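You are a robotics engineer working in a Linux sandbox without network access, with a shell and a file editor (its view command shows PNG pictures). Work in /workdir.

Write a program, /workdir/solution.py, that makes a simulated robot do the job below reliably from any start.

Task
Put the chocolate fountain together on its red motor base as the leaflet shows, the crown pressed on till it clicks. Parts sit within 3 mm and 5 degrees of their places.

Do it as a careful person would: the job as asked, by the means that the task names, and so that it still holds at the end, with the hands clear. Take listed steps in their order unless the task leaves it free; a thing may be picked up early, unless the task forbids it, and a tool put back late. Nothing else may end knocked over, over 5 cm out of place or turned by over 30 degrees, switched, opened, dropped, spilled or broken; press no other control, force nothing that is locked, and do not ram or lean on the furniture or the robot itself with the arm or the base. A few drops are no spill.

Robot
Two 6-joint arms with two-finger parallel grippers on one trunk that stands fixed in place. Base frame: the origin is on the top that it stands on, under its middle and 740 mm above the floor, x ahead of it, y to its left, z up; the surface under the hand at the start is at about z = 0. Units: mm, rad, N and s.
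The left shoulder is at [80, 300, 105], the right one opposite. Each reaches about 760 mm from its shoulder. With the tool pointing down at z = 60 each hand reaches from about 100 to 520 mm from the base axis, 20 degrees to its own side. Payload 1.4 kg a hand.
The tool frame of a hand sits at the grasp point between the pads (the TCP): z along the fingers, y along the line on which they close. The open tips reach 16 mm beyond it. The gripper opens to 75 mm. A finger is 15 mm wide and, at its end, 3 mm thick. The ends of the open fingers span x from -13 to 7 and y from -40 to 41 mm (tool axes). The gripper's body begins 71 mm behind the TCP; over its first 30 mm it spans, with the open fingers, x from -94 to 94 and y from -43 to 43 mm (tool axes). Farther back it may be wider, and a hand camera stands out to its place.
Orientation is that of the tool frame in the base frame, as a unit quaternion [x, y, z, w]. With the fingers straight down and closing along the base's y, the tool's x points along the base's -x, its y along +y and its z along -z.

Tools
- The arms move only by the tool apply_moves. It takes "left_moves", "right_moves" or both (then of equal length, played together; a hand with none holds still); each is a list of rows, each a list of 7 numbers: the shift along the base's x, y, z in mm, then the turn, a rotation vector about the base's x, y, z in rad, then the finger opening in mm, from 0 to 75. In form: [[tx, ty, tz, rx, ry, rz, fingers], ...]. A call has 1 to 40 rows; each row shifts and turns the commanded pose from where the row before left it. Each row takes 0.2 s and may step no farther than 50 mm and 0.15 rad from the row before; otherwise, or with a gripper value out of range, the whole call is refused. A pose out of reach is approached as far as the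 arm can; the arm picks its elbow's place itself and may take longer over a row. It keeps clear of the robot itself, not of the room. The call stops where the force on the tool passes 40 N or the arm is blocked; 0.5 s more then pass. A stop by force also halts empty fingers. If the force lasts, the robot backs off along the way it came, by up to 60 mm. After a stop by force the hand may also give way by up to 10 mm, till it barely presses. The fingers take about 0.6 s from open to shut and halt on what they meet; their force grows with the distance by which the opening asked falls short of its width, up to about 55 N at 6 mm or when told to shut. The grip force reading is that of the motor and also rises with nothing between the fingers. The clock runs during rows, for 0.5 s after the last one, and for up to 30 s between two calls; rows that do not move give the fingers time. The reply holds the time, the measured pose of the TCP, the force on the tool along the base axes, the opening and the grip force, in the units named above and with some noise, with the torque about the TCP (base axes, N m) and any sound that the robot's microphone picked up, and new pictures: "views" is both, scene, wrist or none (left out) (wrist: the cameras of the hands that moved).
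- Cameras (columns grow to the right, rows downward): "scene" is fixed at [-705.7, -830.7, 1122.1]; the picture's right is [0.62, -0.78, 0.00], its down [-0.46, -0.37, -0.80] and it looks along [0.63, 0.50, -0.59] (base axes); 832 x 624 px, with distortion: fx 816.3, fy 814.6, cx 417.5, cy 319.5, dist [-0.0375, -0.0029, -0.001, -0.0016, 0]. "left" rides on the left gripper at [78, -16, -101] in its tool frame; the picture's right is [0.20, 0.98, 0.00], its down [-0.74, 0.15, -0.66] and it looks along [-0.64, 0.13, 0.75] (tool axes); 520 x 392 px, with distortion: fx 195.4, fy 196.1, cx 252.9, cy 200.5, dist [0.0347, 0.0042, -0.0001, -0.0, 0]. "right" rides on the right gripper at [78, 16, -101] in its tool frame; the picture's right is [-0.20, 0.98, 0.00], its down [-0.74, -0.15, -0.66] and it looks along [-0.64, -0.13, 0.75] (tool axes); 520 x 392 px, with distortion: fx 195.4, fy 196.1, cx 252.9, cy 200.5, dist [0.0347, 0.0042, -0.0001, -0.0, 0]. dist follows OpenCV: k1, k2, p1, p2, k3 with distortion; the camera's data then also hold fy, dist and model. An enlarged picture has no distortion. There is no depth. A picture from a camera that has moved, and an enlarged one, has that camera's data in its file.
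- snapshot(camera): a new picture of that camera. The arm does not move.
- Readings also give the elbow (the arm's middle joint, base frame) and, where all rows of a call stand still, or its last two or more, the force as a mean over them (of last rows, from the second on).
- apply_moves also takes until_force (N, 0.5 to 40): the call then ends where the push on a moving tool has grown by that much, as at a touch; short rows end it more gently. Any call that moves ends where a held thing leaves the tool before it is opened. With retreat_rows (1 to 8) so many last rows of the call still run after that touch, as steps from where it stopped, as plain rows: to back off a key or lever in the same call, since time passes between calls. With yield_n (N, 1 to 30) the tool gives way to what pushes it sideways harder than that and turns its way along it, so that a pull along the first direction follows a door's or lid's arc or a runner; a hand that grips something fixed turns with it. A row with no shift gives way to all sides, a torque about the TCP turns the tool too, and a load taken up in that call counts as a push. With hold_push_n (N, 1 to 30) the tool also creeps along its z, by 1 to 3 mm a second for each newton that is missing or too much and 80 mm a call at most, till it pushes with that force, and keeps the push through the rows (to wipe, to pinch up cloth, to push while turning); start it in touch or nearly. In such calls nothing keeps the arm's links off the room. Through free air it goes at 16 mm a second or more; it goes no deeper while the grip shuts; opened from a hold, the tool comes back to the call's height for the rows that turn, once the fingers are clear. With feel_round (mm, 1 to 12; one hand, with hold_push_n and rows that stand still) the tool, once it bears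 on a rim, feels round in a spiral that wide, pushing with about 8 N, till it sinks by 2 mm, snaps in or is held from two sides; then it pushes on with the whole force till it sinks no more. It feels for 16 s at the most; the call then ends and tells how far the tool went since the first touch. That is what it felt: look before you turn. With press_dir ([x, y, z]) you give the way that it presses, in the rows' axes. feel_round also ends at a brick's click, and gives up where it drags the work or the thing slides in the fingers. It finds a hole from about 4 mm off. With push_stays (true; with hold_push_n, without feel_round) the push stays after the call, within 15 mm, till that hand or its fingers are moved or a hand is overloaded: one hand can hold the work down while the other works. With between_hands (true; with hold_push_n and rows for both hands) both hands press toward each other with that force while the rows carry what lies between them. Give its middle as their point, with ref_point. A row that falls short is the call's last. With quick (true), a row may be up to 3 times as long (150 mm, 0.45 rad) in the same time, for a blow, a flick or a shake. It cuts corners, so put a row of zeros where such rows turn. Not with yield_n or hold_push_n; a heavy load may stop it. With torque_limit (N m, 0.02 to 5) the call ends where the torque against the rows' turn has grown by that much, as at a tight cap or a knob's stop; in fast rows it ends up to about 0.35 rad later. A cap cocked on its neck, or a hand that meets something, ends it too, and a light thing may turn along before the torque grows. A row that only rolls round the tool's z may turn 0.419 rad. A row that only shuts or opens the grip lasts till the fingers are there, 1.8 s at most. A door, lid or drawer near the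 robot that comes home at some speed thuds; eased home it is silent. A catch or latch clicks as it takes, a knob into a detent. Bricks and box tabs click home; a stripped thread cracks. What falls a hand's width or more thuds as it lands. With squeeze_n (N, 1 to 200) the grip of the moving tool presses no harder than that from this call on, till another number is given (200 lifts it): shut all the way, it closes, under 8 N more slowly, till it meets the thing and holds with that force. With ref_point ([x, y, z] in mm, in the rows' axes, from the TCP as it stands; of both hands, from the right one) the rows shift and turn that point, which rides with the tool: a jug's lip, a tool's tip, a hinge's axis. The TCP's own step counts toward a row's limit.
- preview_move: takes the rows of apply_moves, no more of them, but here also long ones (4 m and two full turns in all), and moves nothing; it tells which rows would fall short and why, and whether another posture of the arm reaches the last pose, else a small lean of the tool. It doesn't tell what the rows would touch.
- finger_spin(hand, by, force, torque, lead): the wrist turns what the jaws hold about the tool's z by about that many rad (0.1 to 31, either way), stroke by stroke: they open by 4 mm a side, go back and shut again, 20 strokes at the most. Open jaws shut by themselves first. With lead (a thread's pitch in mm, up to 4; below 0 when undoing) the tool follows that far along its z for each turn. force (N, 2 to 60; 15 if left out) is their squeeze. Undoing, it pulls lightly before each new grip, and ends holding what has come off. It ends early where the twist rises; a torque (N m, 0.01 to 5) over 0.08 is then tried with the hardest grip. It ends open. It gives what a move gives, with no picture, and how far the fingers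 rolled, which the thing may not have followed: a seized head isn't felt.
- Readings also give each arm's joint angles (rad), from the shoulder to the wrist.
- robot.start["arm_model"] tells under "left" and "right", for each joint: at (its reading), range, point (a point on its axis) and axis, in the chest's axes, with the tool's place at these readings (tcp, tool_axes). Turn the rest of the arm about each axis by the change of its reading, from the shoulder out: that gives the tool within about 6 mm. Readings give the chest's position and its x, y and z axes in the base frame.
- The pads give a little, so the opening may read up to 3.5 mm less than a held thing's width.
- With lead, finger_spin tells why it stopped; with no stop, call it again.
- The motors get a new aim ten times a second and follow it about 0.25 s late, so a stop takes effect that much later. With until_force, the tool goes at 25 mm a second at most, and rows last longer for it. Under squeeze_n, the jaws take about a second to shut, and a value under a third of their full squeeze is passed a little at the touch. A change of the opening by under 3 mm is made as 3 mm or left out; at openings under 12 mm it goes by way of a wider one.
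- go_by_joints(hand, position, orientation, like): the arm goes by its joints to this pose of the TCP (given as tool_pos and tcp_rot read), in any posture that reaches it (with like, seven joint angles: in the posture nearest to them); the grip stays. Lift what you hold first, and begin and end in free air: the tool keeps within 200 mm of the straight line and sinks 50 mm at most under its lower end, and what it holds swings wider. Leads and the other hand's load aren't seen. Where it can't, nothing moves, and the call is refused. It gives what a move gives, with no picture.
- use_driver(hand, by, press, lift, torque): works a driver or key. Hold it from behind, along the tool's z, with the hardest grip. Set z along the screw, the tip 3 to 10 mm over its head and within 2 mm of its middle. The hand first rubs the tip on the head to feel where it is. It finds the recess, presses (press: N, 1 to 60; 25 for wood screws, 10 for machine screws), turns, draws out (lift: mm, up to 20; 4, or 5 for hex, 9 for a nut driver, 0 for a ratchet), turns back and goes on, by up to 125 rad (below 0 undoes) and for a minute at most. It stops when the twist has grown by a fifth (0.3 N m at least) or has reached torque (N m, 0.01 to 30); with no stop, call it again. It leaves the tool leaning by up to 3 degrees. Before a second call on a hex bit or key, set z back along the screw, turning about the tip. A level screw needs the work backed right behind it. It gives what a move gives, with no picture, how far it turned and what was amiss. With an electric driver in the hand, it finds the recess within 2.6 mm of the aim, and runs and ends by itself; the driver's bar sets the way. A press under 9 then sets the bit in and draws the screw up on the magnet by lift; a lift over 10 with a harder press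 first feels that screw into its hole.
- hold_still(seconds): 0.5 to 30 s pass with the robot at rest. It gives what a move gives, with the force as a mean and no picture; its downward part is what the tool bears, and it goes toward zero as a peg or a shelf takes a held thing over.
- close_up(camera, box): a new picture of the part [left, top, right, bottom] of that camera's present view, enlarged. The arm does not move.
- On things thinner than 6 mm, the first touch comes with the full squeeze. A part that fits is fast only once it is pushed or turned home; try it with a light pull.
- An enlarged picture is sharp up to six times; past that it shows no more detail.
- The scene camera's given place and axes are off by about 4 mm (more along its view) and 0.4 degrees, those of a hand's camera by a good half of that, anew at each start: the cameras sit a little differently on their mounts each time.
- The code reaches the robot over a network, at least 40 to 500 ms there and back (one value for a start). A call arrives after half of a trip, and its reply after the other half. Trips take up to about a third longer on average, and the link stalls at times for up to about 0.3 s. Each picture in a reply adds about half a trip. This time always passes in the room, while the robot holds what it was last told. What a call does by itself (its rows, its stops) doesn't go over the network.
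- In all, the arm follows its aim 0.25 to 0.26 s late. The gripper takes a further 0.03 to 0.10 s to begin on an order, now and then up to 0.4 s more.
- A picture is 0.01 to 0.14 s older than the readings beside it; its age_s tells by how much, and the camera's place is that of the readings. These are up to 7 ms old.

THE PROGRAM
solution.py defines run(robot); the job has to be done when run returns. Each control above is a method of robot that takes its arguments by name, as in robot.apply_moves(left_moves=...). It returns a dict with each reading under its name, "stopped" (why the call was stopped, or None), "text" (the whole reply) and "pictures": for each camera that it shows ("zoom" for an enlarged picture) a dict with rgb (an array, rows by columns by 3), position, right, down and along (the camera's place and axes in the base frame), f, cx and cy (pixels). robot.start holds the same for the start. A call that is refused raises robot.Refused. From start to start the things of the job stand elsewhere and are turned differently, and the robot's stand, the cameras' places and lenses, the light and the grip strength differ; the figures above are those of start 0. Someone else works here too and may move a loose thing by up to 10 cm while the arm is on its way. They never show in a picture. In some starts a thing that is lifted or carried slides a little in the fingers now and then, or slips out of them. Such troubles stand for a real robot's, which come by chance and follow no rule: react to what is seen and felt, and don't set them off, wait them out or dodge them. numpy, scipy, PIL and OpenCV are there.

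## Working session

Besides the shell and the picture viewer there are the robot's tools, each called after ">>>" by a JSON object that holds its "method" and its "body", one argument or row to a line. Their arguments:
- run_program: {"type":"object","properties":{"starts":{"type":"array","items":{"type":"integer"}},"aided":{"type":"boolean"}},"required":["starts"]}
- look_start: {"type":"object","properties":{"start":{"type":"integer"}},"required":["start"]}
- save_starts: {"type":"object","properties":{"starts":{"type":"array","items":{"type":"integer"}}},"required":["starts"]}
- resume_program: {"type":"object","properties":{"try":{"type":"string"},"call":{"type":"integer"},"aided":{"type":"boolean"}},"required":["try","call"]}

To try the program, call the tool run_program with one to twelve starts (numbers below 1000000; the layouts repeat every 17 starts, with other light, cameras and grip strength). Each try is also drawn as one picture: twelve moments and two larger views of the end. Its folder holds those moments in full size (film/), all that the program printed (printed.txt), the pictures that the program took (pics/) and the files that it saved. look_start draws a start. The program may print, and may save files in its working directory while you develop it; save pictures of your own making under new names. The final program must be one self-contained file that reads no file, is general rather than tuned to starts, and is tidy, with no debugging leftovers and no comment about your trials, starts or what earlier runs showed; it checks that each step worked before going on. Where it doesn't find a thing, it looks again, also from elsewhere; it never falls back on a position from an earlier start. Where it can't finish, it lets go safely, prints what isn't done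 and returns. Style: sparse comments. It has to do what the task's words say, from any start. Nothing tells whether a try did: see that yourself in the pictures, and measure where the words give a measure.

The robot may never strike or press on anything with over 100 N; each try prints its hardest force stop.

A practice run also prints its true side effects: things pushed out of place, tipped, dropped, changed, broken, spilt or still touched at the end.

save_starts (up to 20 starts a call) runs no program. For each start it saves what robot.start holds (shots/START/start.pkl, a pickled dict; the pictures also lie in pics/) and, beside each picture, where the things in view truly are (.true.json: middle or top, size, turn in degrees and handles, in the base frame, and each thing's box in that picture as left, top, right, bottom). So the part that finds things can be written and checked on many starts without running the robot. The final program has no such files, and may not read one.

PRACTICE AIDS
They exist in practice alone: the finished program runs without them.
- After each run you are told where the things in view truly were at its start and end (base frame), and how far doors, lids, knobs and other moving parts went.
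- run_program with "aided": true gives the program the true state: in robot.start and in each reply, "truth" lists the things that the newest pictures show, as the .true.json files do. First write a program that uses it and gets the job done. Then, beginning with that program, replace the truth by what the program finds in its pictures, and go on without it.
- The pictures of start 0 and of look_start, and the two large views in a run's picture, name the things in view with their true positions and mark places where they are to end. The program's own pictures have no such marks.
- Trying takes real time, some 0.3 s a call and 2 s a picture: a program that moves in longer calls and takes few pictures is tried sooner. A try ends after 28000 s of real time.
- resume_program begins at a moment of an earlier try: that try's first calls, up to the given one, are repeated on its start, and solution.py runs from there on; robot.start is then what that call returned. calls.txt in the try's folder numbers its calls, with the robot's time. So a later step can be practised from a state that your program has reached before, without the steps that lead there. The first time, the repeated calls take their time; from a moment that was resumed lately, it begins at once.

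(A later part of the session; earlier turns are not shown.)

```bash
cd /workdir && cat src/d_vision.py src/e_belief.py
```

```text
class View:
    """A picture with its camera and the things that may block its sight."""
    BINS = 8

    def __init__(self, picture, blockers=()):
        self.rgb = np.asarray(picture["rgb"])
        self.eye = np.array(picture["position"], float)
        self.axes = np.array([picture[k] for k in ("right", "down", "along")], float)
        self.f = np.array([picture["f"], picture.get("fy", picture["f"])], float)
        self.centre = np.array([picture["cx"], picture["cy"]], float)
        self.dist = np.array(picture.get("dist", np.zeros(5)), float)
        self.size = np.array(self.rgb.shape[1::-1])
        self.image = (255 * (self.rgb / 255.0) ** 0.7).astype(np.float32)
        self.blockers = list(blockers)
        self.maps = {}

    def project(self, P):
        c = (P - self.eye) @ self.axes.T
        xy = np.clip(c[..., :2] / np.maximum(c[..., 2:], 1e-6), -2, 2)
        x, y = xy[..., 0], xy[..., 1]
        k1, k2, p1, p2, k3 = self.dist
        r2 = x * x + y * y
        g = 1 + r2 * (k1 + r2 * (k2 + r2 * k3))
        uv = np.stack([x * g + 2 * p1 * x * y + p2 * (r2 + 2 * x * x), y * g + p1 * (r2 + 2 * y * y) + 2 * p2 * x * y], -1)
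        return np.where(c[..., 2:] > 1, uv * self.f + self.centre, -1e4)

    def inside(self, uv, border=3):
        return ((uv > border) & (uv < self.size - 1 - border)).all(-1)

    def sees(self, P, others=()):
        seen = self.inside(self.project(P))
        for b in [*self.blockers, *others]:
            if seen.any():
                seen[seen] = ~b.blocks(P[seen], self.eye)
        return seen

    def scale(self, point):
        """Pixels per millimetre at a point."""
        return self.f[0] / max((point - self.eye) @ self.axes[2], 20)

    def sample(self, image, uv):
        flat = uv.reshape(-1, uv.shape[-2], 2).astype(np.float32)
        out = cv2.remap(image, flat[..., 0], flat[..., 1], cv2.INTER_LINEAR, borderMode=cv2.BORDER_REPLICATE)
        return out.reshape(uv.shape[:-1] + image.shape[2:])

    def edge_map(self, tolerance):
        """For each direction, how near a pixel lies to an edge of that direction, less what is usual around it."""
        if "thin" not in self.maps:
            smooth = cv2.GaussianBlur(self.image, (0, 0), 0.8)
            gx, gy = (cv2.Sobel(smooth, -1, *d) / 8 for d in ((1, 0), (0, 1)))
            xx, xy, yy = (gx * gx).mean(2), (gx * gy).mean(2), (gy * gy).mean(2)
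            angle, power = np.arctan2(2 * xy, xx - yy) / 2, np.hypot(2 * xy, xx - yy)
            grid = np.mgrid[:self.size[1], :self.size[0]][::-1].transpose(1, 2, 0)
            step = np.stack([np.cos(angle), np.sin(angle)], -1)
            ridge = power >= np.maximum(self.sample(power, grid + step), self.sample(power, grid - step))
            strength = ridge * power / (power + 16)
            self.maps["thin"] = [(strength * np.cos(angle - k * np.pi / self.BINS) ** 8).astype(np.float32)
                                 for k in range(self.BINS)]
        if tolerance not in self.maps:
            layers = []
            for thin in self.maps["thin"]:
                near = cv2.GaussianBlur(cv2.dilate(thin, np.ones((tolerance + 1,) * 2)), (0, 0), 0.4 * tolerance)
                layers.append(near - 0.7 * cv2.blur(near, (6 * tolerance + 1,) * 2))
            self.maps[tolerance] = np.array(layers)
        return self.maps[tolerance]

    def edge_score(self, uv, normals, tolerance):
        k = np.round(np.arctan2(normals[:, 1], normals[:, 0]) * self.BINS / np.pi).astype(int) % self.BINS
        u, v = (np.clip(np.rint(uv[..., i]).astype(int), 0, self.size[i] - 1) for i in (0, 1))
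        return self.edge_map(tolerance)[k, v, u] * self.inside(uv, 1)


class Outline:
    """The visible edges of some bodies in a view, and how they shift as the bodies move about a pivot."""

    def __init__(self, view, bodies, others, pivot, pitch):
        parts = [b.contour(view.eye, pitch / view.scale(b.middle)) for b in bodies]
        P, T, N = (np.vstack(a) for a in zip(*parts))
        seen = view.sees(P + 0.25 * N, [*bodies, *others])
        self.points, T = P[seen], T[seen]
        self.uv = view.project(self.points)
        slope = np.stack([(view.project(self.points + 0.01 * e) - self.uv) * 100 for e in np.eye(3)], -1)
        self.tangent = unit(apply(slope, T))
        self.normal = self.tangent[:, ::-1] * [1, -1]
        self.motion = np.concatenate([slope, np.cross((self.points - pivot)[:, None], slope)], -1)
        self.across = np.einsum("ni,nij->nj", self.normal, self.motion)

    def edges(self, view, reach):
        """Offsets and strengths of the edges in the picture along each normal."""
        d = np.arange(-reach - 2, reach + 2.1, 0.5)
        uv = self.uv[:, None] + d[:, None] * self.normal[:, None]
        line = sum(view.sample(view.image, uv + t * self.tangent[:, None]) for t in (-1.5, 0, 1.5)) / 3
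        line = cv2.GaussianBlur(line, (7, 1), 1.2)
        g = norm(line[:, 2:] - line[:, :-2], axis=2) / np.sqrt(3)
        a, b, c = g[:, :-2], g[:, 1:-1], g[:, 2:]
        offset = d[2:-2] + 0.25 * np.clip((a - c) / np.minimum(a - 2 * b + c, -1e-6), -2, 2)
        shoulder = cv2.dilate(g, np.ones((1, 9)))[:, 1:-1]
        return offset, ((b >= a) & (b > c) & (b > 0.45 * shoulder)) * b * b / (b * b + 9)


class Match:
    """Bodies fitted to a view: their twist from the guess, its information, and the share of edges found."""

    def __init__(self, guess, pivot, twist, info=None, score=0.0, count=0):
        self.guess, self.pivot, self.twist, self.info, self.score, self.count = guess, pivot, twist, info, score, count
        self.bodies = [self.carry(b) for b in guess]

    def carry(self, body):
        return body.moved(rot(self.twist[3:]), self.twist[:3], self.pivot)


def polish(view, bodies, others, pivot, prior, twist):
    """Pulls the outline onto the nearest edges."""
    for width in (2.5, 1.5, 1.0):
        line = Outline(view, Match(bodies, pivot, twist).bodies, others, pivot + twist[:3], 3.0)
        if len(line.uv) < 12:
            return Match(bodies, pivot, twist, np.zeros((6, 6)))
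        offset, strength = line.edges(view, 2 * width + 1)
        rows, step = np.arange(len(offset)), np.zeros(6)
        for _ in range(5):
            weights = strength * np.exp(-0.5 * ((offset - (line.across @ step)[:, None]) / (0.7 * width)) ** 2)
            pick = weights.argmax(1)
            weight = weights[rows, pick]
            info = line.across.T @ (weight[:, None] * line.across) * 0.5
            step = np.linalg.solve(info + prior, line.across.T @ (weight * offset[rows, pick]) * 0.5 - prior @ twist)
        twist = np.r_[twist[:3] + step[:3], rotvec(rot(step[3:]) @ rot(twist[3:]))]
    return Match(bodies, pivot, twist, info, weight.mean(), len(weight))


def fit(view, bodies, spread, others=(), pivot=None):
    """Fits bodies as one rigid thing; spread holds the doubt in their shift and their turn about the pivot."""
    pivot = bodies[0].middle if pivot is None else pivot
    cov = np.diag(np.square(spread)) if np.ndim(spread) == 1 else spread
    prior = np.linalg.inv(cov)
    pitch = max(3.0, max(b.shape.radius * view.scale(b.middle) for b in bodies) / 9)
    line = Outline(view, bodies, others, pivot, pitch)
    if len(line.uv) < 12:
        return Match(bodies, pivot, np.zeros(6), np.zeros((6, 6)))
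    extent = np.sqrt(np.einsum("ni,ij,nj->n", line.across, cov, line.across).mean())
    seeds = [np.zeros(6)]
    if extent > 1.5:
        twists = RNG.multivariate_normal(np.zeros(6), cov, 3000)
        stiffness = line.across.T @ line.across / len(line.uv)
        for tolerance in [t for t in (16, 8, 4) if t < extent / 1.5] + [2, 2]:
            uv = line.uv + (twists @ line.motion.reshape(-1, 6).T).reshape(len(twists), -1, 2)
            score = view.edge_score(uv, line.normal, tolerance).mean(1) - 0.003 * ((twists @ prior) * twists).sum(1)
            best = twists[np.argsort(-score)[:60]]
            jitter = np.linalg.inv(stiffness / (0.45 * tolerance) ** 2 + 4 * prior)
            twists = np.vstack([best, np.repeat(best, 20, 0) + RNG.multivariate_normal(np.zeros(6), jitter, 1200)])
        seeds = [best[0]]
        for t in best:
            if len(seeds) < 3 and all((t - s) @ stiffness @ (t - s) > 4 for s in seeds):
                seeds.append(t)
        seeds.append(np.zeros(6))
    matches = [polish(view, bodies, others, pivot, prior, s) for s in seeds]
    most = max(m.count for m in matches) or 1
    best = max(matches, key=lambda m: m.score * min(1, 1.3 * m.count / most) - 0.002 * m.twist @ prior @ m.twist)
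    return polish(view, bodies, others, pivot, prior, best.twist)


FINGER = np.array([(6, 0, 17), (-9, 0, 17), (6, 4, 17), (-9, 4, 17), (8, -1, -58), (8, 26, -58), (-70, -1, -58),
                   (-70, 26, -58), (8, 24, -42), (-60, 0, -35)], float)
PALM = np.array([(x, y, z) for x in (-94, 10) for y in (-46, 46) for z in (-57, -190)], float)


def hand_hulls(p, R, opening):
    fingers = [(FINGER + [0, opening / 2, 0]) * [1, s, 1] for s in (1, -1)]
    return [Hull(corners @ R.T + p) for corners in fingers + [PALM]]


class Belief:
    """One Gaussian estimate of the arms' and cameras' errors and of the parts' poses."""

    def __init__(self):
        self.x, self.P, self.slots = np.zeros(0), np.zeros((0, 0)), {}

    def add(self, key, sigmas):
        self.slots[key] = slice(len(self.x), len(self.x) + len(sigmas))
        self.x, self.P = np.r_[self.x, np.zeros(len(sigmas))], block_diag(self.P, np.diag(np.square(sigmas)))

    def __getitem__(self, key):
        return self.x[self.slots[key]]

    def columns(self, key, block):
        J = np.zeros((len(block), len(self.x)))
        J[:, self.slots[key]] = block
        return J

    def loosen(self, key, sigmas):
        self.P[self.slots[key], self.slots[key]] += np.diag(np.square(sigmas))

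    def forget(self, key, keep, sigmas):
        """Keeps only a share of what is known of an entry; the rest is zero give or take sigmas."""
        scale = np.ones(len(self.x))
        scale[self.slots[key]] = keep
        self.x, self.P = scale * self.x, scale[:, None] * self.P * scale
        self.loosen(key, sigmas * np.sqrt(1 - np.square(keep)))

    def absorb(self, H, S, match):
        """Takes in a fit that was made with the prior S on the twist H x."""
        gain = self.P @ H.T @ np.linalg.inv(S)
        self.x = self.x + gain @ match.twist
        self.P = self.P - gain @ (S - np.linalg.inv(match.info + np.linalg.inv(S))) @ gain.T
        self.P = (self.P + self.P.T) / 2


class Rider:
    """Something with an uncertain pose that stands on the table or rides on a hand or a part."""

    def __init__(self, belief, name, sigmas, pivot, on=None):
        self.belief, self.name, self.pivot, self.on = belief, name, pivot, on
        belief.add(name, sigmas)

    def carrier(self):
        return self.on.pose() if self.on else (np.zeros(3), np.eye(3))

    def correction(self):
        error = self.belief[self.name]
        E = rot(error[3:])
        return E, self.pivot + error[:3] - E @ self.pivot

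    def jacobian(self):
        p, R = self.carrier()
        pivot = p + R @ (self.pivot + self.belief[self.name][:3])
        J = self.belief.columns(self.name, shifted(-pivot) @ block_diag(R, R))
        return J + self.on.jacobian() if self.on else J


class Part(Rider):
    """A part of the fountain; its freedom says how it can move where it is."""
    STANDING = np.array([1, 1, 0, 0, 0, 0])
    LYING = np.array([1, 1, 0, 0, 0, 0.012])
    SEATED = np.array([0.35, 0.35, 0.4, 0.002, 0.002, 0])
    ASKEW = np.array([1, 1, 1, 0.02, 0.02, 0.02])
    HELD = np.array([1, 0.5, 1, 0.01, 0.025, 0.01])

    def __init__(self, belief, name):
        super().__init__(belief, name, np.zeros(6), np.zeros(3))
        self.guess, self.freedom = None, np.zeros(6)

    def put(self, body, freedom, doubt, on=None):
        """Starts a new estimate; the body is given in the axes of what it rides on."""
        self.belief.forget(self.name, 0, doubt * freedom + ([0.2] * 3 + [0.001] * 3))
        self.guess, self.freedom, self.on = body, freedom, on
        self.pivot = np.zeros(3) if freedom is self.HELD else body.foot

    def loosen(self, doubt):
        self.belief.loosen(self.name, doubt * self.freedom)

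    def rock(self):
        """A seated part may have shifted within its play."""
        if self.freedom is self.SEATED:
            self.belief.forget(self.name, np.array([0.85, 0.85, 1, 0, 0, 0]), self.SEATED)

    @property
    def local(self):
        return self.guess.moved(*self.correction())

    @property
    def body(self):
        p, R = self.carrier()
        return self.local.moved(R, p)

    def pose(self):
        body = self.body
        return body.foot, rot(swing(UP, body.axis))


class Camera(Rider):
    def __init__(self, belief, name, picture, hand=None):
        self.lens = View(picture)
        p, R = hand.chain.forward(hand.q) if hand else (np.zeros(3), np.eye(3))
        self.axes = rot(rotvec(self.lens.axes.T)).T @ R
        sigmas = [1.6] * 3 + [0.004] * 3 if hand else [4] * 3 + [0.006] * 3
        super().__init__(belief, name, sigmas, (self.lens.eye - p) @ R, hand)

    def aim(self, view=None):
        """Gives a view the camera's present pose."""
        view = view or self.lens
        (p, R), (E, t) = self.carrier(), self.correction()
        view.eye, view.axes = R @ (E @ self.pivot + t) + p, self.axes @ (R @ E).T
        return view

    def read(self, picture):
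        """The view in a picture; its camera data are also the finest reading of the arm."""
        view = View(picture)
        if self.on:
            R = rot(rotvec(view.axes.T @ self.axes))
            self.on.note(view.eye - R @ self.pivot, R)
        return self.aim(view)
```

```bash
cd /workdir && cat src/f_arm.py src/g_plan.py src/h_bench.py
```

```text
HAND_BALLS = np.array([(x, y, -72, 17) for x in (-80, -44, -8) for y in (-30, 0, 30)]
                      + [(-44, 0, z, 33) for z in (-105, -135, -166)] + [(x, 0, -118, 12) for x in (0, 22, 44)], float)
FINGER_BALLS = np.array([(-2, 2, 10, 6), (-6, 4, -4, 10), (-6, 8, -24, 13), (-28, 7, -20, 11), (-7, 12, -46, 14),
                         (-34, 12, -42, 14), (-60, 12, -45, 14), (-82, 12, -55, 12)], float)
LINK_BALLS = [(0, 0, 48), (0, 0.33, 42), (0, 0.66, 42), (1, 0, 55), (1, 0.25, 48), (1, 0.5, 38), (1, 0.75, 38),
              (2, 0, 42), (2, 0.5, 40), (2, 1, 36)]


class Arm:
    """One arm: what its readings mean in truth, and how to steer its sticky joints."""
    SLOP = np.array([2.5, 1.5, 1.5, 2, 2, 3]) / 1000
    FRICTION = np.array([6, 10, 11, 11, 8, 7]) / 1000

    def __init__(self, robot, side, belief):
        self.robot, self.side, self.belief = robot, side, belief
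        self.chain = Chain(robot.start["arm_model"][side])
        self.lag = np.outer([-1, 1], self.FRICTION)
        self.load, self.camera, self.q = None, None, None
        belief.add((side, "offset"), [0.015, 0.02, 0.025, 0.055, 0.04, 0.06])
        belief.add((side, "sag"), [0, 0.03, 0.04, 0.06, 0.04, 0])
        belief.add((side, "slop"), self.SLOP)
        belief.add((side, "mount"), [11, 5, 5, 0.005, 0.012, 0.001])
        self.read(robot.start)
        self.command, self.width = self.q, self.opening

    def read(self, reply):
        self.note(np.array(reply[self.side + "_tool_pos"]), Rotation.from_quat(reply[self.side + "_tcp_rot"]).as_matrix())
        self.opening, self.force = reply[self.side + "_opening"], np.array(reply[self.side + "_wrist_force"])
        self.reply = reply

    def note(self, p, R):
        q = self.chain.inverse(p, R)[0]
        if self.q is not None:
            self.travelled(np.abs(q - self.q))
        self.q = q

    def travelled(self, way):
        """The gears' play is new after a move, and the model of the arm is a little less sure."""
        self.belief.forget((self.side, "slop"), np.exp(-np.maximum(way - 0.0015, 0) / 0.01), self.SLOP)
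        self.belief.loosen((self.side, "offset"), 0.0012 * np.sqrt(way))

    def error(self, q):
        offset, sag, slop = (self.belief[self.side, key] for key in ("offset", "sag", "slop"))
        return offset + slop + sag * self.chain.screws(q)[1]

    def mount(self):
        error = self.belief[self.side, "mount"]
        E = rot(error[3:])
        return E, self.chain.foot + error[:3] - E @ self.chain.foot

    def links(self, q):
        (E, t), (*points, R) = self.mount(), self.chain.links(q + self.error(q))
        return [p @ E.T + t for p in points] + [E @ R]

    def pose(self, q=None):
        return self.links(self.q if q is None else q)[-2:]

    def jacobian(self):
        screws, lever = self.chain.screws(self.q + self.error(self.q))
        blocks = dict(offset=screws.T, slop=screws.T, sag=screws.T * lever, mount=shifted(-self.chain.foot))
        return sum(self.belief.columns((self.side, key), block) for key, block in blocks.items())

    def solve(self, p, R):
        """The readings at which the tool truly has a pose, and their room to the limits."""
        E, t = self.mount()
        q, room = self.chain.inverse((p - t) @ E, E.T @ R)
        q = q - self.error(q - self.error(q))
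        return q, np.minimum(room + 0.04, np.minimum(q - self.chain.low, self.chain.high - q).min(-1))

    def balls(self, q, opening, load=None):
        """Centres and radii of balls that cover the arm's links, then its hand and the load (in tool axes)."""
        *joints, p, R = self.links(q)
        local = [HAND_BALLS, [(*(self.camera.pivot + [6, 0, -8]), 17)]]
        local += [(FINGER_BALLS + [0, opening / 2, 0, 0]) * [1, s, 1, 1] for s in (1, -1)]
        if load is not None:
            local.append(np.insert(load.cloud(25), 3, 3, axis=1))
        local = np.vstack(local)
        links = np.stack([joints[i] + t * (joints[i + 1] - joints[i]) for i, t, _ in LINK_BALLS], -2)
        hand = p[..., None, :] + local[:, :3] @ np.swapaxes(R, -1, -2)
        return np.concatenate([links, hand], -2), np.r_[[b[2] for b in LINK_BALLS], local[:, 3]]

    def blockers(self, q=None):
        q = self.q if q is None else q
        centres, radii = self.balls(q, self.opening)
        n = len(LINK_BALLS) + len(HAND_BALLS)
        used = np.r_[:len(LINK_BALLS), n - 3:n + 1]
        return hand_hulls(*self.pose(q), self.opening) + [Balls(centres[used], radii[used])]

    def rows(self, commands):
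        P, R = self.chain.forward(np.vstack([self.command, commands]))
        return np.c_[np.diff(P, axis=0), rotvec(R[1:] @ R[:-1].transpose(0, 2, 1)), np.full(len(commands), self.width)]

    def play(self, commands, **options):
        """Sends joint commands as rows; returns why it was stopped, if so."""
        rows = self.rows(commands)
        splits = np.maximum(norm(rows[:, :3], axis=1) / 42, norm(rows[:, 3:6], axis=1) / 0.13).astype(int) + 1
        commands = np.vstack([np.linspace(a, b, n + 1)[1:] for a, b, n in zip([self.command, *commands], commands, splits)])
        for batch in np.split(commands, range(40, len(commands), 40)):
            reply = self.robot.apply_moves(**{self.side + "_moves": self.rows(batch).tolist()}, **options)
            self.read(reply)
            if reply["stopped"]:
                self.command = self.q
                return reply["stopped"]
            self.command = batch[-1]
        return None

    def follow(self, path, free=True):
        """Goes along a path of readings, leading each joint by its friction; in free air it learns that lead."""
        steps = np.diff(np.vstack([self.q, path]), axis=0)
        way = np.abs(steps).sum(0)
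        up = 0.5 + 0.5 * np.sign(steps) * (way > 0.0012)
        stopped = self.play(path + self.lag[0] * (1 - up) + self.lag[1] * up)
        if free and not stopped:
            miss = path[-1] - self.q
            gain = np.where(np.abs(miss) > 0.008, 0.6, 0.25)
            self.lag += gain * miss * np.array([1 - 0.3 * up[-1], 0.7 + 0.3 * up[-1]])
        return stopped

    def sweep(self, *postures, pace=1.0):
        """Readings row by row along straight lines in joint space, eased at both ends."""
        path = []
        for a, b in zip((self.q,) + postures, postures):
            line = np.linspace(a, b, 12)
            P, R = self.chain.forward(line)
            turn = norm(rotvec(R[1:] @ R[:-1].transpose(0, 2, 1)), axis=1).max()
            n = int(11 * max(norm(np.diff(P, axis=0), axis=1).max() / 24, turn / 0.07) / pace) + 1
            path.append(a + np.outer(0.5 - 0.5 * np.cos(np.pi * np.arange(1, n + 1) / n), b - a))
        return np.vstack(path)

    def glide(self, p, R, stride=8.0, free=True):
        """Takes the tool along a straight line to a pose."""
        p0, R0 = self.pose()
        turn = rotvec(R @ R0.T)
        t = np.linspace(0, 1, int(max(norm(p - p0) / stride, norm(turn) / 0.04)) + 2)[1:, None]
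        path, room = self.solve(p0 + t * (p - p0), rot(t * turn) @ R0)
        if room.min() < -0.02 or np.abs(np.diff(np.vstack([self.q, path]), axis=0)).max() > 0.3:
            raise Trouble("the hand cannot go that way")
        return self.follow(path, free)

    def fingers(self, width, **options):
        self.width = width
        self.play(np.array([self.command] * 2), **options)


MAST = Balls(np.r_[[[0, 0, 20], [0, 0, 70]], np.linspace([-5, 0, 115], [-175, 0, 580], 16), [[-165, 0, 640], [-135, 0, 710]]],
             np.r_[52, 45, [26] * 16, 40, 75])
PADS = {"basin": (0, 0, 15.5), "auger": (-3, 0, 9)}
TIP = (3.5, 0, 15.5)
PIN = 31.7


class Step:
    """How a part is held and put on. Heights are those of its foot above its support's foot. At each gate's
    height the part's mouth has to pass an edge, with no more sideways error than the gate allows."""

    def __init__(self, support, hover, gates, seat, grip, width, tilts, mouth=0.0, stop=-1.5, guided=False):
        self.support, self.hover, self.gates, self.seat = support, hover, gates, seat
        self.grip, self.width, self.open, self.tilts = grip, width, min(width + 25, 75), tilts
        self.mouth, self.stop, self.guided = mouth, seat + stop, guided


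STEPS = {
    "basin": Step("base", 112, [(101, 4), (88, 1.5)], 67, 7, 25.6, (30, 20, 38)),
    "tower": Step("basin", 46, [(33, 4), (19.1, 0.7)], 2.3, 72, 44, (42, 50, 58)),
    "large": Step("tower", 164, [(135.5, 4), (105.2, 2.6), (75.2, 1.2)], 43.5, 23, 50, (48, 44, 54), 18.5, guided=True),
    "medium": Step("tower", 164, [(135.5, 2.6), (105.2, 1.2)], 75.7, 23, 45, (42, 48, 35, 54), 18.5, guided=True),
    "small": Step("tower", 164, [(135.5, 0.6)], 105.7, 23, 40, (42, 48, 35, 54), 18.5),
    "auger": Step("tower", 166, [(154, 1.8)], 19, 148, 12, (80, 90, 73, 100), stop=3),
    "crown": Step("tower", 188, [(169.4, 2), (154, 0.6)], 144.4, 5, 40, (42, 48, 35)),
}


def held(name, tilt):
    """A part in tool axes as it is meant to sit in the fingers."""
    axis = np.array([-np.sin(tilt), 0, -np.cos(tilt)])
    return Body(name, PADS.get(name, TIP) - STEPS[name].grip * axis, axis)


def pose_for(load, foot, axis, R):
    """The tool pose nearest the axes R that gives a load this foot and axis."""
    R = rot(swing(R @ load.axis, axis)) @ R
    return foot - R @ load.foot, R


def grasps(body, tilt):
    """Tool poses that take a part with this angle between its axis and the fingers."""
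    if abs(body.axis[2]) > 0.7:
        R = hand_rotation(np.arange(36) * np.pi / 18, tilt)
    else:
        R = about(body.axis, rad([0, -12, 12])) @ hand_rotation(bearing(body.axis), tilt - np.pi / 2)
    return pose_for(held(body.name, tilt), body.foot, body.axis, R)


class Space:
    """What an arm has to keep clear of."""

    def __init__(self, arm, points, balls):
        self.arm, self.tree = arm, KDTree(np.vstack(points))
        self.centres, self.radii = np.vstack([c for c, _ in balls]), np.concatenate([r for _, r in balls])

    def gap(self, q, opening, load=None):
        """The least distance from the arm at these readings to anything else, up to 40 mm."""
        C, r = self.arm.balls(q, opening, load)
        gap = np.minimum(self.tree.query(C, distance_upper_bound=95)[0] - r, 40)
        n = len(LINK_BALLS)
        rigid = n + len(HAND_BALLS) + 1
        gap[..., :3] = 40
        gap[..., :rigid] = np.minimum(gap[..., :rigid], C[..., :rigid, 2] - r[:rigid] + 6)
        gap[..., rigid:] = np.minimum(gap[..., rigid:], C[..., rigid:, 2] - r[rigid:] + 18)
        squares = (C * C).sum(-1)[..., None] - 2 * C @ self.centres.T + (self.centres ** 2).sum(1)
        gap = np.minimum(gap, (np.sqrt(np.maximum(squares, 0)) - self.radii).min(-1) - r - 8)
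        own = np.concatenate([C[..., :4, :], np.broadcast_to(self.arm.chain.foot + 40 * UP, C[..., :1, :].shape)], -2)
        apart = norm(C[..., n:, None, :] - own[..., None, :, :], axis=-1).min(-1) - r[n:] - 52
        return np.minimum(gap.min(-1), apart.min(-1))

    def merit(self, p, R, opening, load=None):
        """How good each row of poses is to pass through; below zero it won't do."""
        q, room = self.arm.solve(p, np.broadcast_to(R, p.shape + (3,)))
        room = room.min(-1)
        merit = np.full(len(q), -9.0)
        ok = room > 0.05
        if ok.any():
            gap = self.gap(q[ok], opening, load).min(-1)
            ease = 1 - 0.25 * np.abs(q[ok, :, 4]).max(-1) - 0.06 * np.abs(q[ok, :, 5]).max(-1)
            merit[ok] = np.minimum((gap - 3) / 25, 1) * np.minimum(room[ok] / 0.22, 1) * ease
        return merit

    def route(self, goal, opening, load=None):
        """Postures on a free way to the goal, or None."""
        arm, start = self.arm, self.arm.q
        tilts = [np.arccos(np.clip(-arm.pose(q)[1][2, 2], -1, 1)) for q in (start, goal)]
        yaw, out, z = combinations(np.linspace(start[0], goal[0], 3), [170, 270, 370], [170, 260, 340, 420])
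        tilt = np.maximum(np.mean(tilts), (z - 110) / 300)
        vias, room = arm.solve(arm.chain.foot + out[:, None] * polar(yaw) + np.outer(z, UP), hand_rotation(yaw, tilt))
        lifted = [arm.solve(p + np.outer([50, 100, 160], UP), np.array([R] * 3)) for p, R in map(arm.pose, (start, goal))]
        vias, room = (np.concatenate(a) for a in zip((vias, room), *lifted))
        vias = vias[room > 0.05]
        nodes = np.vstack([start, goal, vias[self.gap(vias, opening, load) > 12]])
        for clearance in (24, 14, 6):
            way = self.search(nodes, clearance, opening, load)
            if way:
                return nodes[way[1:]]
        return None

    def search(self, nodes, clearance, opening, load):
        """The shortest chain of free straight moves from the first posture to the second."""
        ends = self.gap(nodes, opening, load) - 3
        cost = norm((nodes[:, None] - nodes) * [1.5, 1.5, 1.2, 0.8, 0.6, 0.3], axis=-1) + 0.15
        checked = set()
        for _ in range(200):
            total, previous = dijkstra(cost, indices=0, return_predecessors=True)
            if not np.isfinite(total[1]):
                break
            way = [1]
            while way[0]:
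                way.insert(0, previous[way[0]])
            for i, j in set(zip(way, way[1:])) - checked:
                checked.add((i, j))
                t = np.linspace(0, 1, int(cost[i, j] * 22) + 3)
                rise = 3 * clearance * cost[i, j]
                need = np.minimum(clearance, np.minimum(ends[i] + rise * t, ends[j] + rise * (1 - t)))
                if (self.gap(nodes[i] + np.outer(t, nodes[j] - nodes[i]), opening, load) < need).any():
                    cost[i, j] = 0
                    break
            else:
                return way
        return None


class Bench:
    """The robot, the parts and what else stands on the table, as far as the cameras tell."""

    def __init__(self, robot):
        self.robot, self.belief = robot, Belief()
        pictures = robot.start["pictures"]
        self.arms = [Arm(robot, side, self.belief) for side in ("left", "right")]
        for arm in self.arms:
            arm.camera = Camera(self.belief, arm.side, pictures[arm.side], arm)
        self.scene = Camera(self.belief, "scene", pictures["scene"])
        self.parts = {name: Part(self.belief, name) for name in SHAPES}
        self.stack = [self.parts["base"]]
        self.clutter = np.zeros((0, 3))

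    def other(self, arm):
        return self.arms[arm is self.arms[0]]

    def known(self, but=()):
        return [part for part in self.parts.values() if part.guess and part not in but]

    def settle(self, camera, view=None):
        """Brings a view up to date with the estimate."""
        view = camera.aim(view)
        view.blockers = [MAST] + [b for arm in self.arms for b in arm.blockers()]
        return view

    def picture(self, camera, points=None, border=0.0):
        """A new view, enlarged on the points if any are given."""
        if points is None:
            return self.settle(camera, camera.read(self.robot.snapshot(camera=camera.name)["pictures"][camera.name]))
        lens = camera.aim()
        uv = lens.project(points)
        uv = uv[lens.inside(uv, 0)]
        if not len(uv):
            return None
        low, high = uv.min(0), uv.max(0)
        share = ((high - low + 2 * border * lens.scale(points.mean(0)) + 8) / lens.size).max()
        half = np.clip(share, 1 / 6, 1) * lens.size / 2
        centre = np.clip((low + high) / 2, half, lens.size - half)
        box = [int(round(v)) for v in (*(centre - half), *(centre + half))]
        return self.settle(camera, camera.read(self.robot.close_up(camera=camera.name, box=box)["pictures"]["zoom"]))

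    def doubt(self, camera, part, play=0.1):
        """How a part's pose before a camera depends on the estimate, and its covariance."""
        middle = part.body.middle
        H = shifted(middle) @ (part.jacobian() - camera.jacobian())
        sight = middle - camera.aim().eye
        noise = block_diag(play ** 2 * np.eye(3) + 0.003 ** 2 * np.outer(sight, sight), 0.004 ** 2 * np.eye(3))
        return H, H @ self.belief.P @ H.T + noise

    def spread(self, camera, part):
        return np.sqrt(np.diag(self.doubt(camera, part)[1])[:3].max())

    def measure(self, camera, view, part, doubts=(0, 2.5, 7), along=()):
        """Fits a part, and others along with it, allowing for ever larger moves; returns None where it is hidden."""
        self.settle(camera, view)
        group = [part, *(p for p in along if p is not part)]
        others, before = [p.body for p in self.known(group)], self.belief.P
        good = GOOD_FIT.get(part.name, 0.5)
        best = None
        for doubt in doubts:
            self.belief.P = before.copy()
            part.loosen(doubt)
            H, S = self.doubt(camera, part, 0.5 if group[1:] else 0.1)
            match = fit(view, [p.body for p in group], S, others)
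            if match.count < 30:
                break
            strain = match.twist @ np.linalg.solve(S, match.twist)
            merit = match.score - 0.004 * strain - 0.01 * doubt
            if best is None or merit > best[0]:
                best = merit, match, H, S, self.belief.P
            if match.score > good + 0.1 and strain < 16:
                break
        self.belief.P = before
        if best is None:
            return None
        _, match, H, S, P = best
        if match.score < good:
            return False
        self.belief.P = P
        self.belief.absorb(H, S, match)
        return True

    def look(self, camera, *parts, doubts=(0, 2.5, 7)):
        """Takes a picture of some parts and measures each; the fountain is first found as a whole."""
        stacked = [part for part in parts if part in self.stack]
        unsure = stacked and self.stack[1:] and self.spread(camera, stacked[0]) > 1.2
        points = np.vstack([part.body.cloud(25) for part in (*parts, *(self.stack if unsure else ()))])
        view = self.picture(camera, points, 3 + 3 * max(self.spread(camera, part) for part in parts))
        if view is None:
            return [None] * len(parts)
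        if unsure:
            self.measure(camera, view, self.stack[0], along=self.stack)
        return [self.measure(camera, view, part, (0,) if part in self.stack[1:] else doubts) for part in parts]

    def space(self, arm, but=(), hollow=None, postures=None):
        """The obstacles for an arm, less some parts and a column round a point."""
        other = self.other(arm)
        points = [part.body.cloud(9) for part in self.known(but) if part.on not in self.arms]
        if hollow is not None:
            points = [P[norm(level(P - hollow), axis=1) > 45] for P in points]
        balls = [other.balls(q, other.width, other.load and other.load.local) for q in postures or [other.q]]
        return Space(arm, [self.clutter, *points], [(MAST.centres, MAST.radii), *balls])


GOOD_FIT = {"auger": 0.42}
```

```bash
cd /workdir && cat src/k_job.py; cat dev/devlog.py dev/wrap.py dev/build.py dev/exp_press.py dev/lg.py dev/show.py
```

```text
class Job(Bench):
    SQUEEZE = 30
    APPROACH = np.array([95.0, 45, 0])

    def travel(self, arm, goal):
        route = self.space(arm).route(goal, arm.width, arm.load and arm.load.local)
        if route is None:
            raise Trouble("there is no free way for the %s arm" % arm.side)
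        if arm.follow(arm.sweep(*route, pace=0.7 if arm.load else 1.0)):
            raise Trouble("the %s arm was stopped on its way" % arm.side)

    def park(self, arm):
        outward = np.sign(arm.chain.foot[1])
        yaw, out = combinations(outward * np.array([0.7, 0.2, 1.2, -0.3]), [190, 250])
        p, R = arm.chain.foot + out[:, None] * polar(yaw) + 300 * UP, hand_rotation(yaw, 0.65)
        merit = self.space(arm).merit(p[:, None], R[:, None], arm.width)
        i = np.argmax(merit - 0.02 * np.arange(len(p)))
        goal = arm.solve(p[i], R[i])[0]
        if np.abs(goal - arm.q).max() > 0.05:
            self.travel(arm, goal)

    def best_grasp(self, arm, body, tilt, space):
        P, R = grasps(body, tilt)
        line = np.concatenate([P[:, None] - self.APPROACH[:, None] * R[:, None, :, 2], P[:, None] + 50 * UP], 1)
        merit = space.merit(line, R[:, None], STEPS[body.name].open)
        i = merit.argmax()
        return merit[i], R[i]

    def best_placing(self, arm, load, space):
        step = STEPS[load.name]
        support = self.parts[step.support].body
        tilt = np.arccos(-load.axis[2])
        P, R = pose_for(load, support.foot, UP, hand_rotation(np.arange(36) * np.pi / 18, tilt))
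        line = P[:, None] + np.outer(np.linspace(step.hover + 12, step.seat, 3), UP)
        line = np.concatenate([line, line[:, -1:] - 55 * R[:, None, :, 2]], 1)
        merit = space.merit(line, R[:, None], step.open)
        i = merit.argmax()
        return merit[i], R[i], line[i]

    def plan(self, part):
        """The arm and finger tilt that suit both taking a part and putting it on, or None."""
        options = []
        for arm in self.arms:
            near = self.space(arm, [part])
            far = self.space(arm, [part], self.stack[0].body.foot)
            for rank, tilt in enumerate(rad(STEPS[part.name].tilts)):
                taking = self.best_grasp(arm, part.body, tilt, near)[0]
                placing = self.best_placing(arm, held(part.name, tilt), far)[0]
                if min(taking, placing) > 0.1:
                    options.append((taking * placing * 0.9 ** rank, arm, tilt))
        return max(options, key=lambda option: option[0])[1:] if options else None

    def watch(self, worker, postures, target):
        """Brings the free hand to where its camera sees a place from another side than the working hand's."""
        arm = self.other(worker)
        heading, distance, dip = combinations(np.arange(24) * np.pi / 12, [225, 270, 330, 400, 480], rad([12, 25, 40]))
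        eyes = target - distance[:, None] * (polar(heading) * np.cos(dip)[:, None] - np.outer(np.sin(dip), UP))
        R = hand_rotation(heading, rad(73) - dip)
        P = eyes - R @ arm.camera.pivot
        merit = self.space(arm, postures=list(postures)).merit(P[:, None], R[:, None], 75)
        own = bearing(-worker.pose(postures[0])[1][:, 1]) + np.pi / 2
        merit *= (0.3 + np.abs(np.sin(heading - own))) * (225 / distance) ** 0.7 * np.cos(dip)
        points = target + np.array([25 * polar(a) + z * UP for a in (0.0, 2.1, 4.2) for z in (-40, -15, 10)])
        blockers = [MAST, *worker.blockers(postures[1])]
        for i in np.flatnonzero(merit > 0):
            merit[i] *= 1 - np.any([b.blocks(points, eyes[i]) for b in blockers], 0).mean()
        for i in np.argsort(-merit)[:4]:
            if merit[i] > 0.03:
                arm.width = 75
                try:
                    self.travel(arm, arm.solve(P[i], R[i])[0])
                    return [arm.camera]
                except Trouble:
                    continue
        return []

    def take(self, arm, part, tilt):
        step, load = STEPS[part.name], held(part.name, tilt)
        merit, R = self.best_grasp(arm, part.body, tilt, self.space(arm, [part]))
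        arm.width = step.open

        def goal(back):
            body = part.body
            p, axes = pose_for(load, body.foot, body.axis, R)
            return p - back * axes[:, 2], axes

        self.travel(arm, arm.solve(*goal(self.APPROACH[0]))[0])
        for back in (self.APPROACH[1], 15, 0, 0, 0, 0, 0):
            part.loosen(0.5)
            if not self.look(arm.camera, part)[0] and back > 0:
                raise Lost(part)
            miss = goal(0)[0] - arm.pose()[0]
            if norm(level(miss)) < 1.8 and abs(miss[2]) < 1.3:
                break
            if arm.glide(*goal(back), free=back > 0):
                raise Trouble("the hand met something on its way to the %s" % part.name)
        p, R = arm.pose()
        local = part.body.moved(R.T, -R.T @ p)
        arm.fingers(0, squeeze_n=self.SQUEEZE)
        if abs(arm.opening - step.width + 1) > 4:
            raise Trouble("the fingers did not close on the %s" % part.name)
        pinch, axis = local.at(step.grip) * [1, 0, 1], unit(local.axis * [1, 0, 1])
        part.put(Body(part.name, pinch - step.grip * axis, axis), Part.HELD, 1.5, arm)
        arm.load = part
        self.weigh(arm)
        for height in (20, 50):
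            if arm.glide(p + height * UP, R):
                raise Trouble("the %s could not be lifted" % part.name)
        self.look(arm.camera, part)

    def weigh(self, arm):
        self.belief.loosen((arm.side, "sag"), [0, 0.008, 0.01, 0.015, 0.01, 0])

    def offset(self, part):
        """A part's height on its support, its sideways error where it goes in, and its lean."""
        step = STEPS[part.name]
        body, support = part.body, self.parts[step.support].body
        height = (body.foot - support.foot) @ support.axis
        probe = step.mouth + max(step.gates[-1][0] - height, 0) * (part.name == "auger")
        return height, level(body.at(probe) - support.at(height + probe)), norm(body.axis - support.axis)

    def observe(self, cameras, part):
        support = self.parts[STEPS[part.name].support]
        part.loosen(0.3)
        support.rock()
        return [self.look(camera, support, part) for camera in cameras]

    def shift(self, arm, part, height, along=0.0, across=0.0, straighten=False, free=True):
        """Takes the load to a height, and along and across the arm's plane, with as few joints as will do."""
        (p, R), body = arm.pose(), part.body
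        now = self.offset(part)[0]
        centre = body.at(STEPS[part.name].mouth)
        lever = centre - arm.chain.foot
        ahead = polar(arm.q[0])
        turn = about(UP, across / (lever @ ahead))
        if straighten:
            turn = rot(swing(body.axis, UP)) @ turn
        goal = centre + along * ahead + across * np.cross(UP, ahead) + (height - now) * UP
        if arm.glide(goal + turn @ (p - centre), turn @ R, stride=5, free=free):
            raise Trouble("the %s struck something" % part.name)

    def pass_gate(self, arm, part, cameras, gate, room):
        """Lines a part up just above an edge and lowers it past; returns whether it got through."""
        bias, misses, tries = -0.4, 0, 0
        for _ in range(70):
            self.observe(cameras, part)
            height, error, lean = self.offset(part)
            if height < gate - 3:
                return True
            along, across = self.split(arm, error) - [bias, 0]
            allowed = 0.55 * room * (1 + 0.1 * tries)
            upright = norm(level(part.body.axis)) < 0.02 + 0.002 * tries
            self.trace(part, height, np.array([along + bias, across]), lean, gate)
            if height > gate + 3 + 3 * room or abs(across) > allowed or abs(along) > allowed + 0.4 or not upright:
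                self.shift(arm, part, max(gate + 2.5, height - 30), -along, -across * (abs(across) > allowed), not upright)
                tries += 1
                continue
            self.shift(arm, part, gate - 7, free=False)
            height, error, lean = self.offset(part)
            self.trace(part, height, self.split(arm, error), lean, -gate)
            if height < gate - 3:
                return True
            if STEPS[part.name].guided and gate == STEPS[part.name].gates[-1][0]:
                return False
            slide = self.split(arm, error)[0]
            misses, tries = misses + 1, 0
            bias = -np.sign(slide) * (0.9, 0.3, 1.4, -0.3)[misses % 4 - 1]
            self.shift(arm, part, gate + 2.5, bias - slide)
        raise Trouble("the %s would not go on" % part.name)

    def put_on(self, arm, part):
        step = STEPS[part.name]
        support = self.parts[step.support]
        merit, R, line = self.best_placing(arm, part.local, self.space(arm, [part], self.stack[0].body.foot))
        if merit <= 0:
            raise Trouble("the %s cannot be brought over the fountain" % part.name)
        postures = arm.solve(line, np.array([R] * len(line)))[0]
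        self.travel(arm, postures[0])
        cameras = self.watch(arm, postures, support.body.at(step.gates[0][0] + step.mouth))
        cameras += [arm.camera, self.scene]
        self.observe(cameras, part)
        arm.glide(*pose_for(part.local, support.body.at(step.hover), UP, R))
        if all(self.pass_gate(arm, part, cameras[:2], *gate) for gate in step.gates):
            while self.offset(part)[0] > step.stop + 45:
                self.shift(arm, part, self.offset(part)[0] - 30)
                self.observe(cameras[:2], part)
                height, error, lean = self.offset(part)
                self.trace(part, height, error, lean, 1)
                self.shift(arm, part, height - 5, *self.split(arm, -error))
            if part.name == "auger":
                self.checkpoint("pin")
                self.shift(arm, part, PIN - 7, free=False)
                self.find_pin(arm, part)
            self.shift(arm, part, step.stop, free=False)
        self.trace(part, *self.offset(part), 0)
        return cameras

    def find_pin(self, arm, part):
        """Dabs the auger about inside the tower until its socket sinks over the drive pin."""
        start = part.body.foot
        for i in range(60):
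            if self.offset(part)[0] < PIN - 4:
                return
            move = start + 0.55 * np.sqrt(i % 30) * polar(2.4 * i) - part.body.foot
            self.shift(arm, part, PIN + 3, *self.split(arm, move))
            self.shift(arm, part, PIN - 7, free=False)
            self.trace(part, *self.offset(part), i)
        raise Trouble("the auger would not go on its pin")

    def split(self, arm, v):
        """A level vector's shares along and across an arm's plane."""
        return (v @ about(UP, arm.q[0]))[:2]

    def withdraw(self, arm):
        """Takes the open hand back from what it held, by the roomiest short way."""
        p, R = arm.pose()
        ways = np.array([unit(up * UP - back * R[:, 2]) for back, up in ((1, 0), (1, 0.5), (1, 1.5), (0, 1))])
        line = p + ways[:, None] * np.array([[25], [55]])
        q, room = arm.solve(line, np.broadcast_to(R, line.shape + (3,)))
        gap = self.space(arm).gap(q, arm.width)
        merit = np.minimum(gap, 20).sum(1) + 500 * np.minimum(room.min(1) - 0.04, 0)
        arm.glide(line[merit.argmax(), -1], R, free=False)

    def let_go(self, arm, on):
        part = arm.load
        part.put(Body(part.name, STEPS[part.name].seat * UP), Part.SEATED, 1.5, on)
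        arm.load = None
        arm.fingers(STEPS[part.name].open)
        self.weigh(arm)
        self.withdraw(arm)

    def install(self, part):
        step = STEPS[part.name]
        arm, tilt = self.plan(part)
        self.take(arm, part, tilt)
        cameras = self.put_on(arm, part)
        if part.name == "crown":
            self.press(arm, part, cameras)
        self.let_go(arm, self.parts[step.support])
        for camera in cameras:
            self.look(camera, self.parts[step.support], part)
        self.trace(part, *self.offset(part), -1)
        self.stack.append(part)
        for each in (arm, self.other(arm)):
            self.park(each)

    def trace(self, *a):
        pass



    def press(self, arm, part, cameras):
        self.checkpoint("press")
        raise Trouble("no press yet")

    def checkpoint(self, tag):
        pass
import sys,os,pickle,time,json,glob,traceback,copy
import built as B
from built import *
np.set_printoptions(precision=1,suppress=True,linewidth=170)
NAMES={'fountain motor base':'base','fountain basin':'basin','fountain tower':'tower','large fountain tier':'large','medium fountain tier':'medium','small fountain tier':'small','fountain auger':'auger','fountain crown':'crown'}
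CFG=json.load(open('/workdir/dev/cfg.json'))
F=open('log.txt','w',buffering=1)
def log(*a): print(*a,file=F)
class Proxy:
    def __init__(s,robot): s.__dict__.update(r=robot,n=0,start=robot.start,truth={})
    def __getattr__(s,k):
        f=getattr(s.r,k)
        if k=='Refused': return f
        def g(**kw):
            s.n+=1;r=f(**kw)
            if r.get('stopped'): log('   STOP',s.n,r['stopped'])
            for l in r['text'].split('\n'):
                if 'sound' in l or 'hear' in l: log('   SOUND',s.n,l)
            for t in r.get('truth') or []:
                if t['name'] in NAMES: s.truth[NAMES[t['name']]]=t
            return r
        return g
ST={'k':0,'fits':[]}
_fit=B.fit
def fit2(view,bodies,S,others=(),pivot=None):
    m=_fit(view,bodies,S,others,pivot);ST['fits'].append((m,S));return m
B.fit=fit2
_measure=B.Bench.measure
def measure(self,camera,view,part,*a,**k):
    ST['fits']=[];ok=_measure(self,camera,view,part,*a,**k)
    if not hasattr(view,'id'): ST['k']+=1;view.id=ST['k'];view.im=view.rgb.copy()
    log('      pic%d call%d %s %s %s'%(view.id,self.robot.n,camera.name,part.name+'*'*bool(k.get('along')),ok),' | '.join('%.2f n%d s%.0f %s'%(m.score,m.count,m.twist@np.linalg.solve(S,m.twist),m.twist[:3]) for m,S in ST['fits']))
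    self.settle(camera,view)
    L=Outline(view,[part.body],[p.body for p in self.known([part])],np.zeros(3),5.)
    for u in L.uv: cv2.circle(view.im,tuple(np.rint(u*16).astype(int)),12,(0,255,0) if ok else (255,0,255),-1,cv2.LINE_AA,4)
    os.makedirs('v',exist_ok=True);im=view.im.copy();cv2.putText(im,'%d %s'%(view.id,camera.name),(5,18),0,.6,(255,255,0),2);cv2.imwrite('v/%03d.jpg'%view.id,im[...,::-1])
    return ok
B.Bench.measure=measure
def trace(self,part,height,error,lean,target):
    a=part.on if part.on in self.arms else None;t=self.robot.truth.get(part.name)
    log('  %s call%d h %.1f err %s lean %.1f -> %.1f'%(part.name,self.robot.n,height,error[:2],np.degrees(lean),target),*(('F',a.force,'lag',1e3*(a.command-a.q),'grip %.1f'%a.opening) if a else ()),*((t['foot_top_z'],t['tilt']) if t else ()))
B.Job.trace=trace
def wrap(cls,name):
    f=getattr(cls,name)
    def g(self,*a,**k):
        d=lambda x: getattr(x,'side',None) or getattr(x,'name',None) or (round(float(x),2) if isinstance(x,float) else '')
        log(name,*[d(x) for x in a],'call',self.robot.n,'t%.0f'%(time.time()-T0));return f(self,*a,**k)
    setattr(cls,name,g)
T0=time.time()
for n in CFG.get('wrap',[]):
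    if hasattr(B.Job,n): wrap(B.Job,n)
def save(job,tag):
    r=job.robot;job.robot=None
    for a in job.arms: a.robot=None;a.reply=None
    pickle.dump((job,r.n),open('state_%s.pkl'%tag,'wb'));job.robot=r
    for a in job.arms: a.robot=r
    log('SAVED',tag,'call',r.n)
B.Job.checkpoint=save
def main(robot):
    robot=Proxy(robot)
    if CFG.get('raw'): return __import__(CFG['raw']).main(robot,CFG)
    if CFG.get('resume'):
        job,robot.n=pickle.load(open('/workdir/runs/'+CFG['resume'],'rb'));job.robot=robot
        for a in job.arms: a.robot=robot
    else:
        job=Job(robot)
        import fake
        for n,b in fake.truth_bodies(robot.start['truth']).items():
            job.parts[n].put(Body(n,b.foot+UP*.9*(n=='basin'),b.axis),Part.LYING if n=='auger' else Part.STANDING,1.5)
        job.clutter=fake.clutter_from_truth(robot.start['truth'])
        for a in job.arms: job.park(a)
        for p in job.known(): job.look(job.scene,p)
    try:
        if CFG.get('exp'): return __import__(CFG['exp']).main(job)
        for n in STEPS:
            if job.parts[n] in job.stack: continue
            save(job,n)
            job.install(job.parts[n])
            if n==CFG.get('last'): break
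    except Exception as e:
        log(traceback.format_exc());print('FAILED',repr(e))
import sys,os,pickle,time,json,glob
sys.path.insert(0,'/workdir/dev')
import built as B
from built import *
import devlog
def run(robot):
    devlog.main(robot)
import glob,sys
src=''.join(open(f).read().rstrip('\n')+'\n\n\n' for f in sorted(glob.glob('/workdir/src/[a-z]_*.py'))).rstrip('\n')+'\n'
open('/workdir/dev/built.py','w').write(src)
if len(sys.argv)>1 and sys.argv[1]=='final': open('/workdir/solution.py','w').write(src)
else: open('/workdir/solution.py','w').write(open('/workdir/dev/wrap.py').read())
from built import *
import devlog
def main(job):
    robot=job.robot;arm=[a for a in job.arms if a.load][0];C=devlog.CFG
    p0,R0=arm.pose();q0=arm.q.copy();c0=arm.command.copy();part=arm.load
    def show(tag,st):
        r=arm.reply;p,R=arm.pose();robot.snapshot(camera='scene');T=robot.truth
        print(tag,'d',(p-p0).round(1),'rot',np.degrees(rotvec(R@R0.T)).round(1),'dq',((arm.q-q0)*1e3).round(),'F',arm.force,'crown',T['crown']['centre'],T['crown']['tilt'],'tower',T['tower']['tilt'],st,[(k,r[k]) for k in r if 'sound' in k or 'hear' in k])
    arm.fingers(0,squeeze_n=200)
    S=arm.chain.screws(q0+arm.error(q0))[0]@shifted(part.body.middle).T
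    print((S[:,2]/1000).round(3))
    for F in C['forces']:
        c=c0-S[:,2]*F/1000*(1/np.array([80,80,80,10,10,10])+np.array(C['flex'])/1000)
        st=arm.play(np.linspace(arm.command,c,4)[1:]);show(F,st)
        if 'click' in arm.reply['text']: print(arm.reply['text'][-300:])
import sys,glob,re
d=sorted(glob.glob('/workdir/runs/%s*'%sys.argv[1]))[0]
for l in open(d+'/log.txt'):
    l=l.rstrip()
    if l.startswith('      pic'):
        if ('True' in l or 'None' in l) and '-p' not in sys.argv: continue
    if re.match(r' *[~^]|  File|    [a-z]|Traceback|SAVED|install|watch|let_go|put_on',l): continue
    l=re.sub(r' F \[.*grip \S+','',l) if '-f' not in sys.argv else l
    print(re.sub(r' +',' ',l)[:170])
import sys,glob
sys.path.insert(0,'/workdir')
from mont import mont
d=sorted(glob.glob('/workdir/runs/%s*'%sys.argv[1]))[0];ids=[int(a) for a in sys.argv[2:]]
mont(['%s/v/%03d.jpg'%(d,i) for i in ids],'/workdir/pics/a.png',min(len(ids),4 if len(ids)>6 else 3),480 if len(ids)>6 else 520)
```

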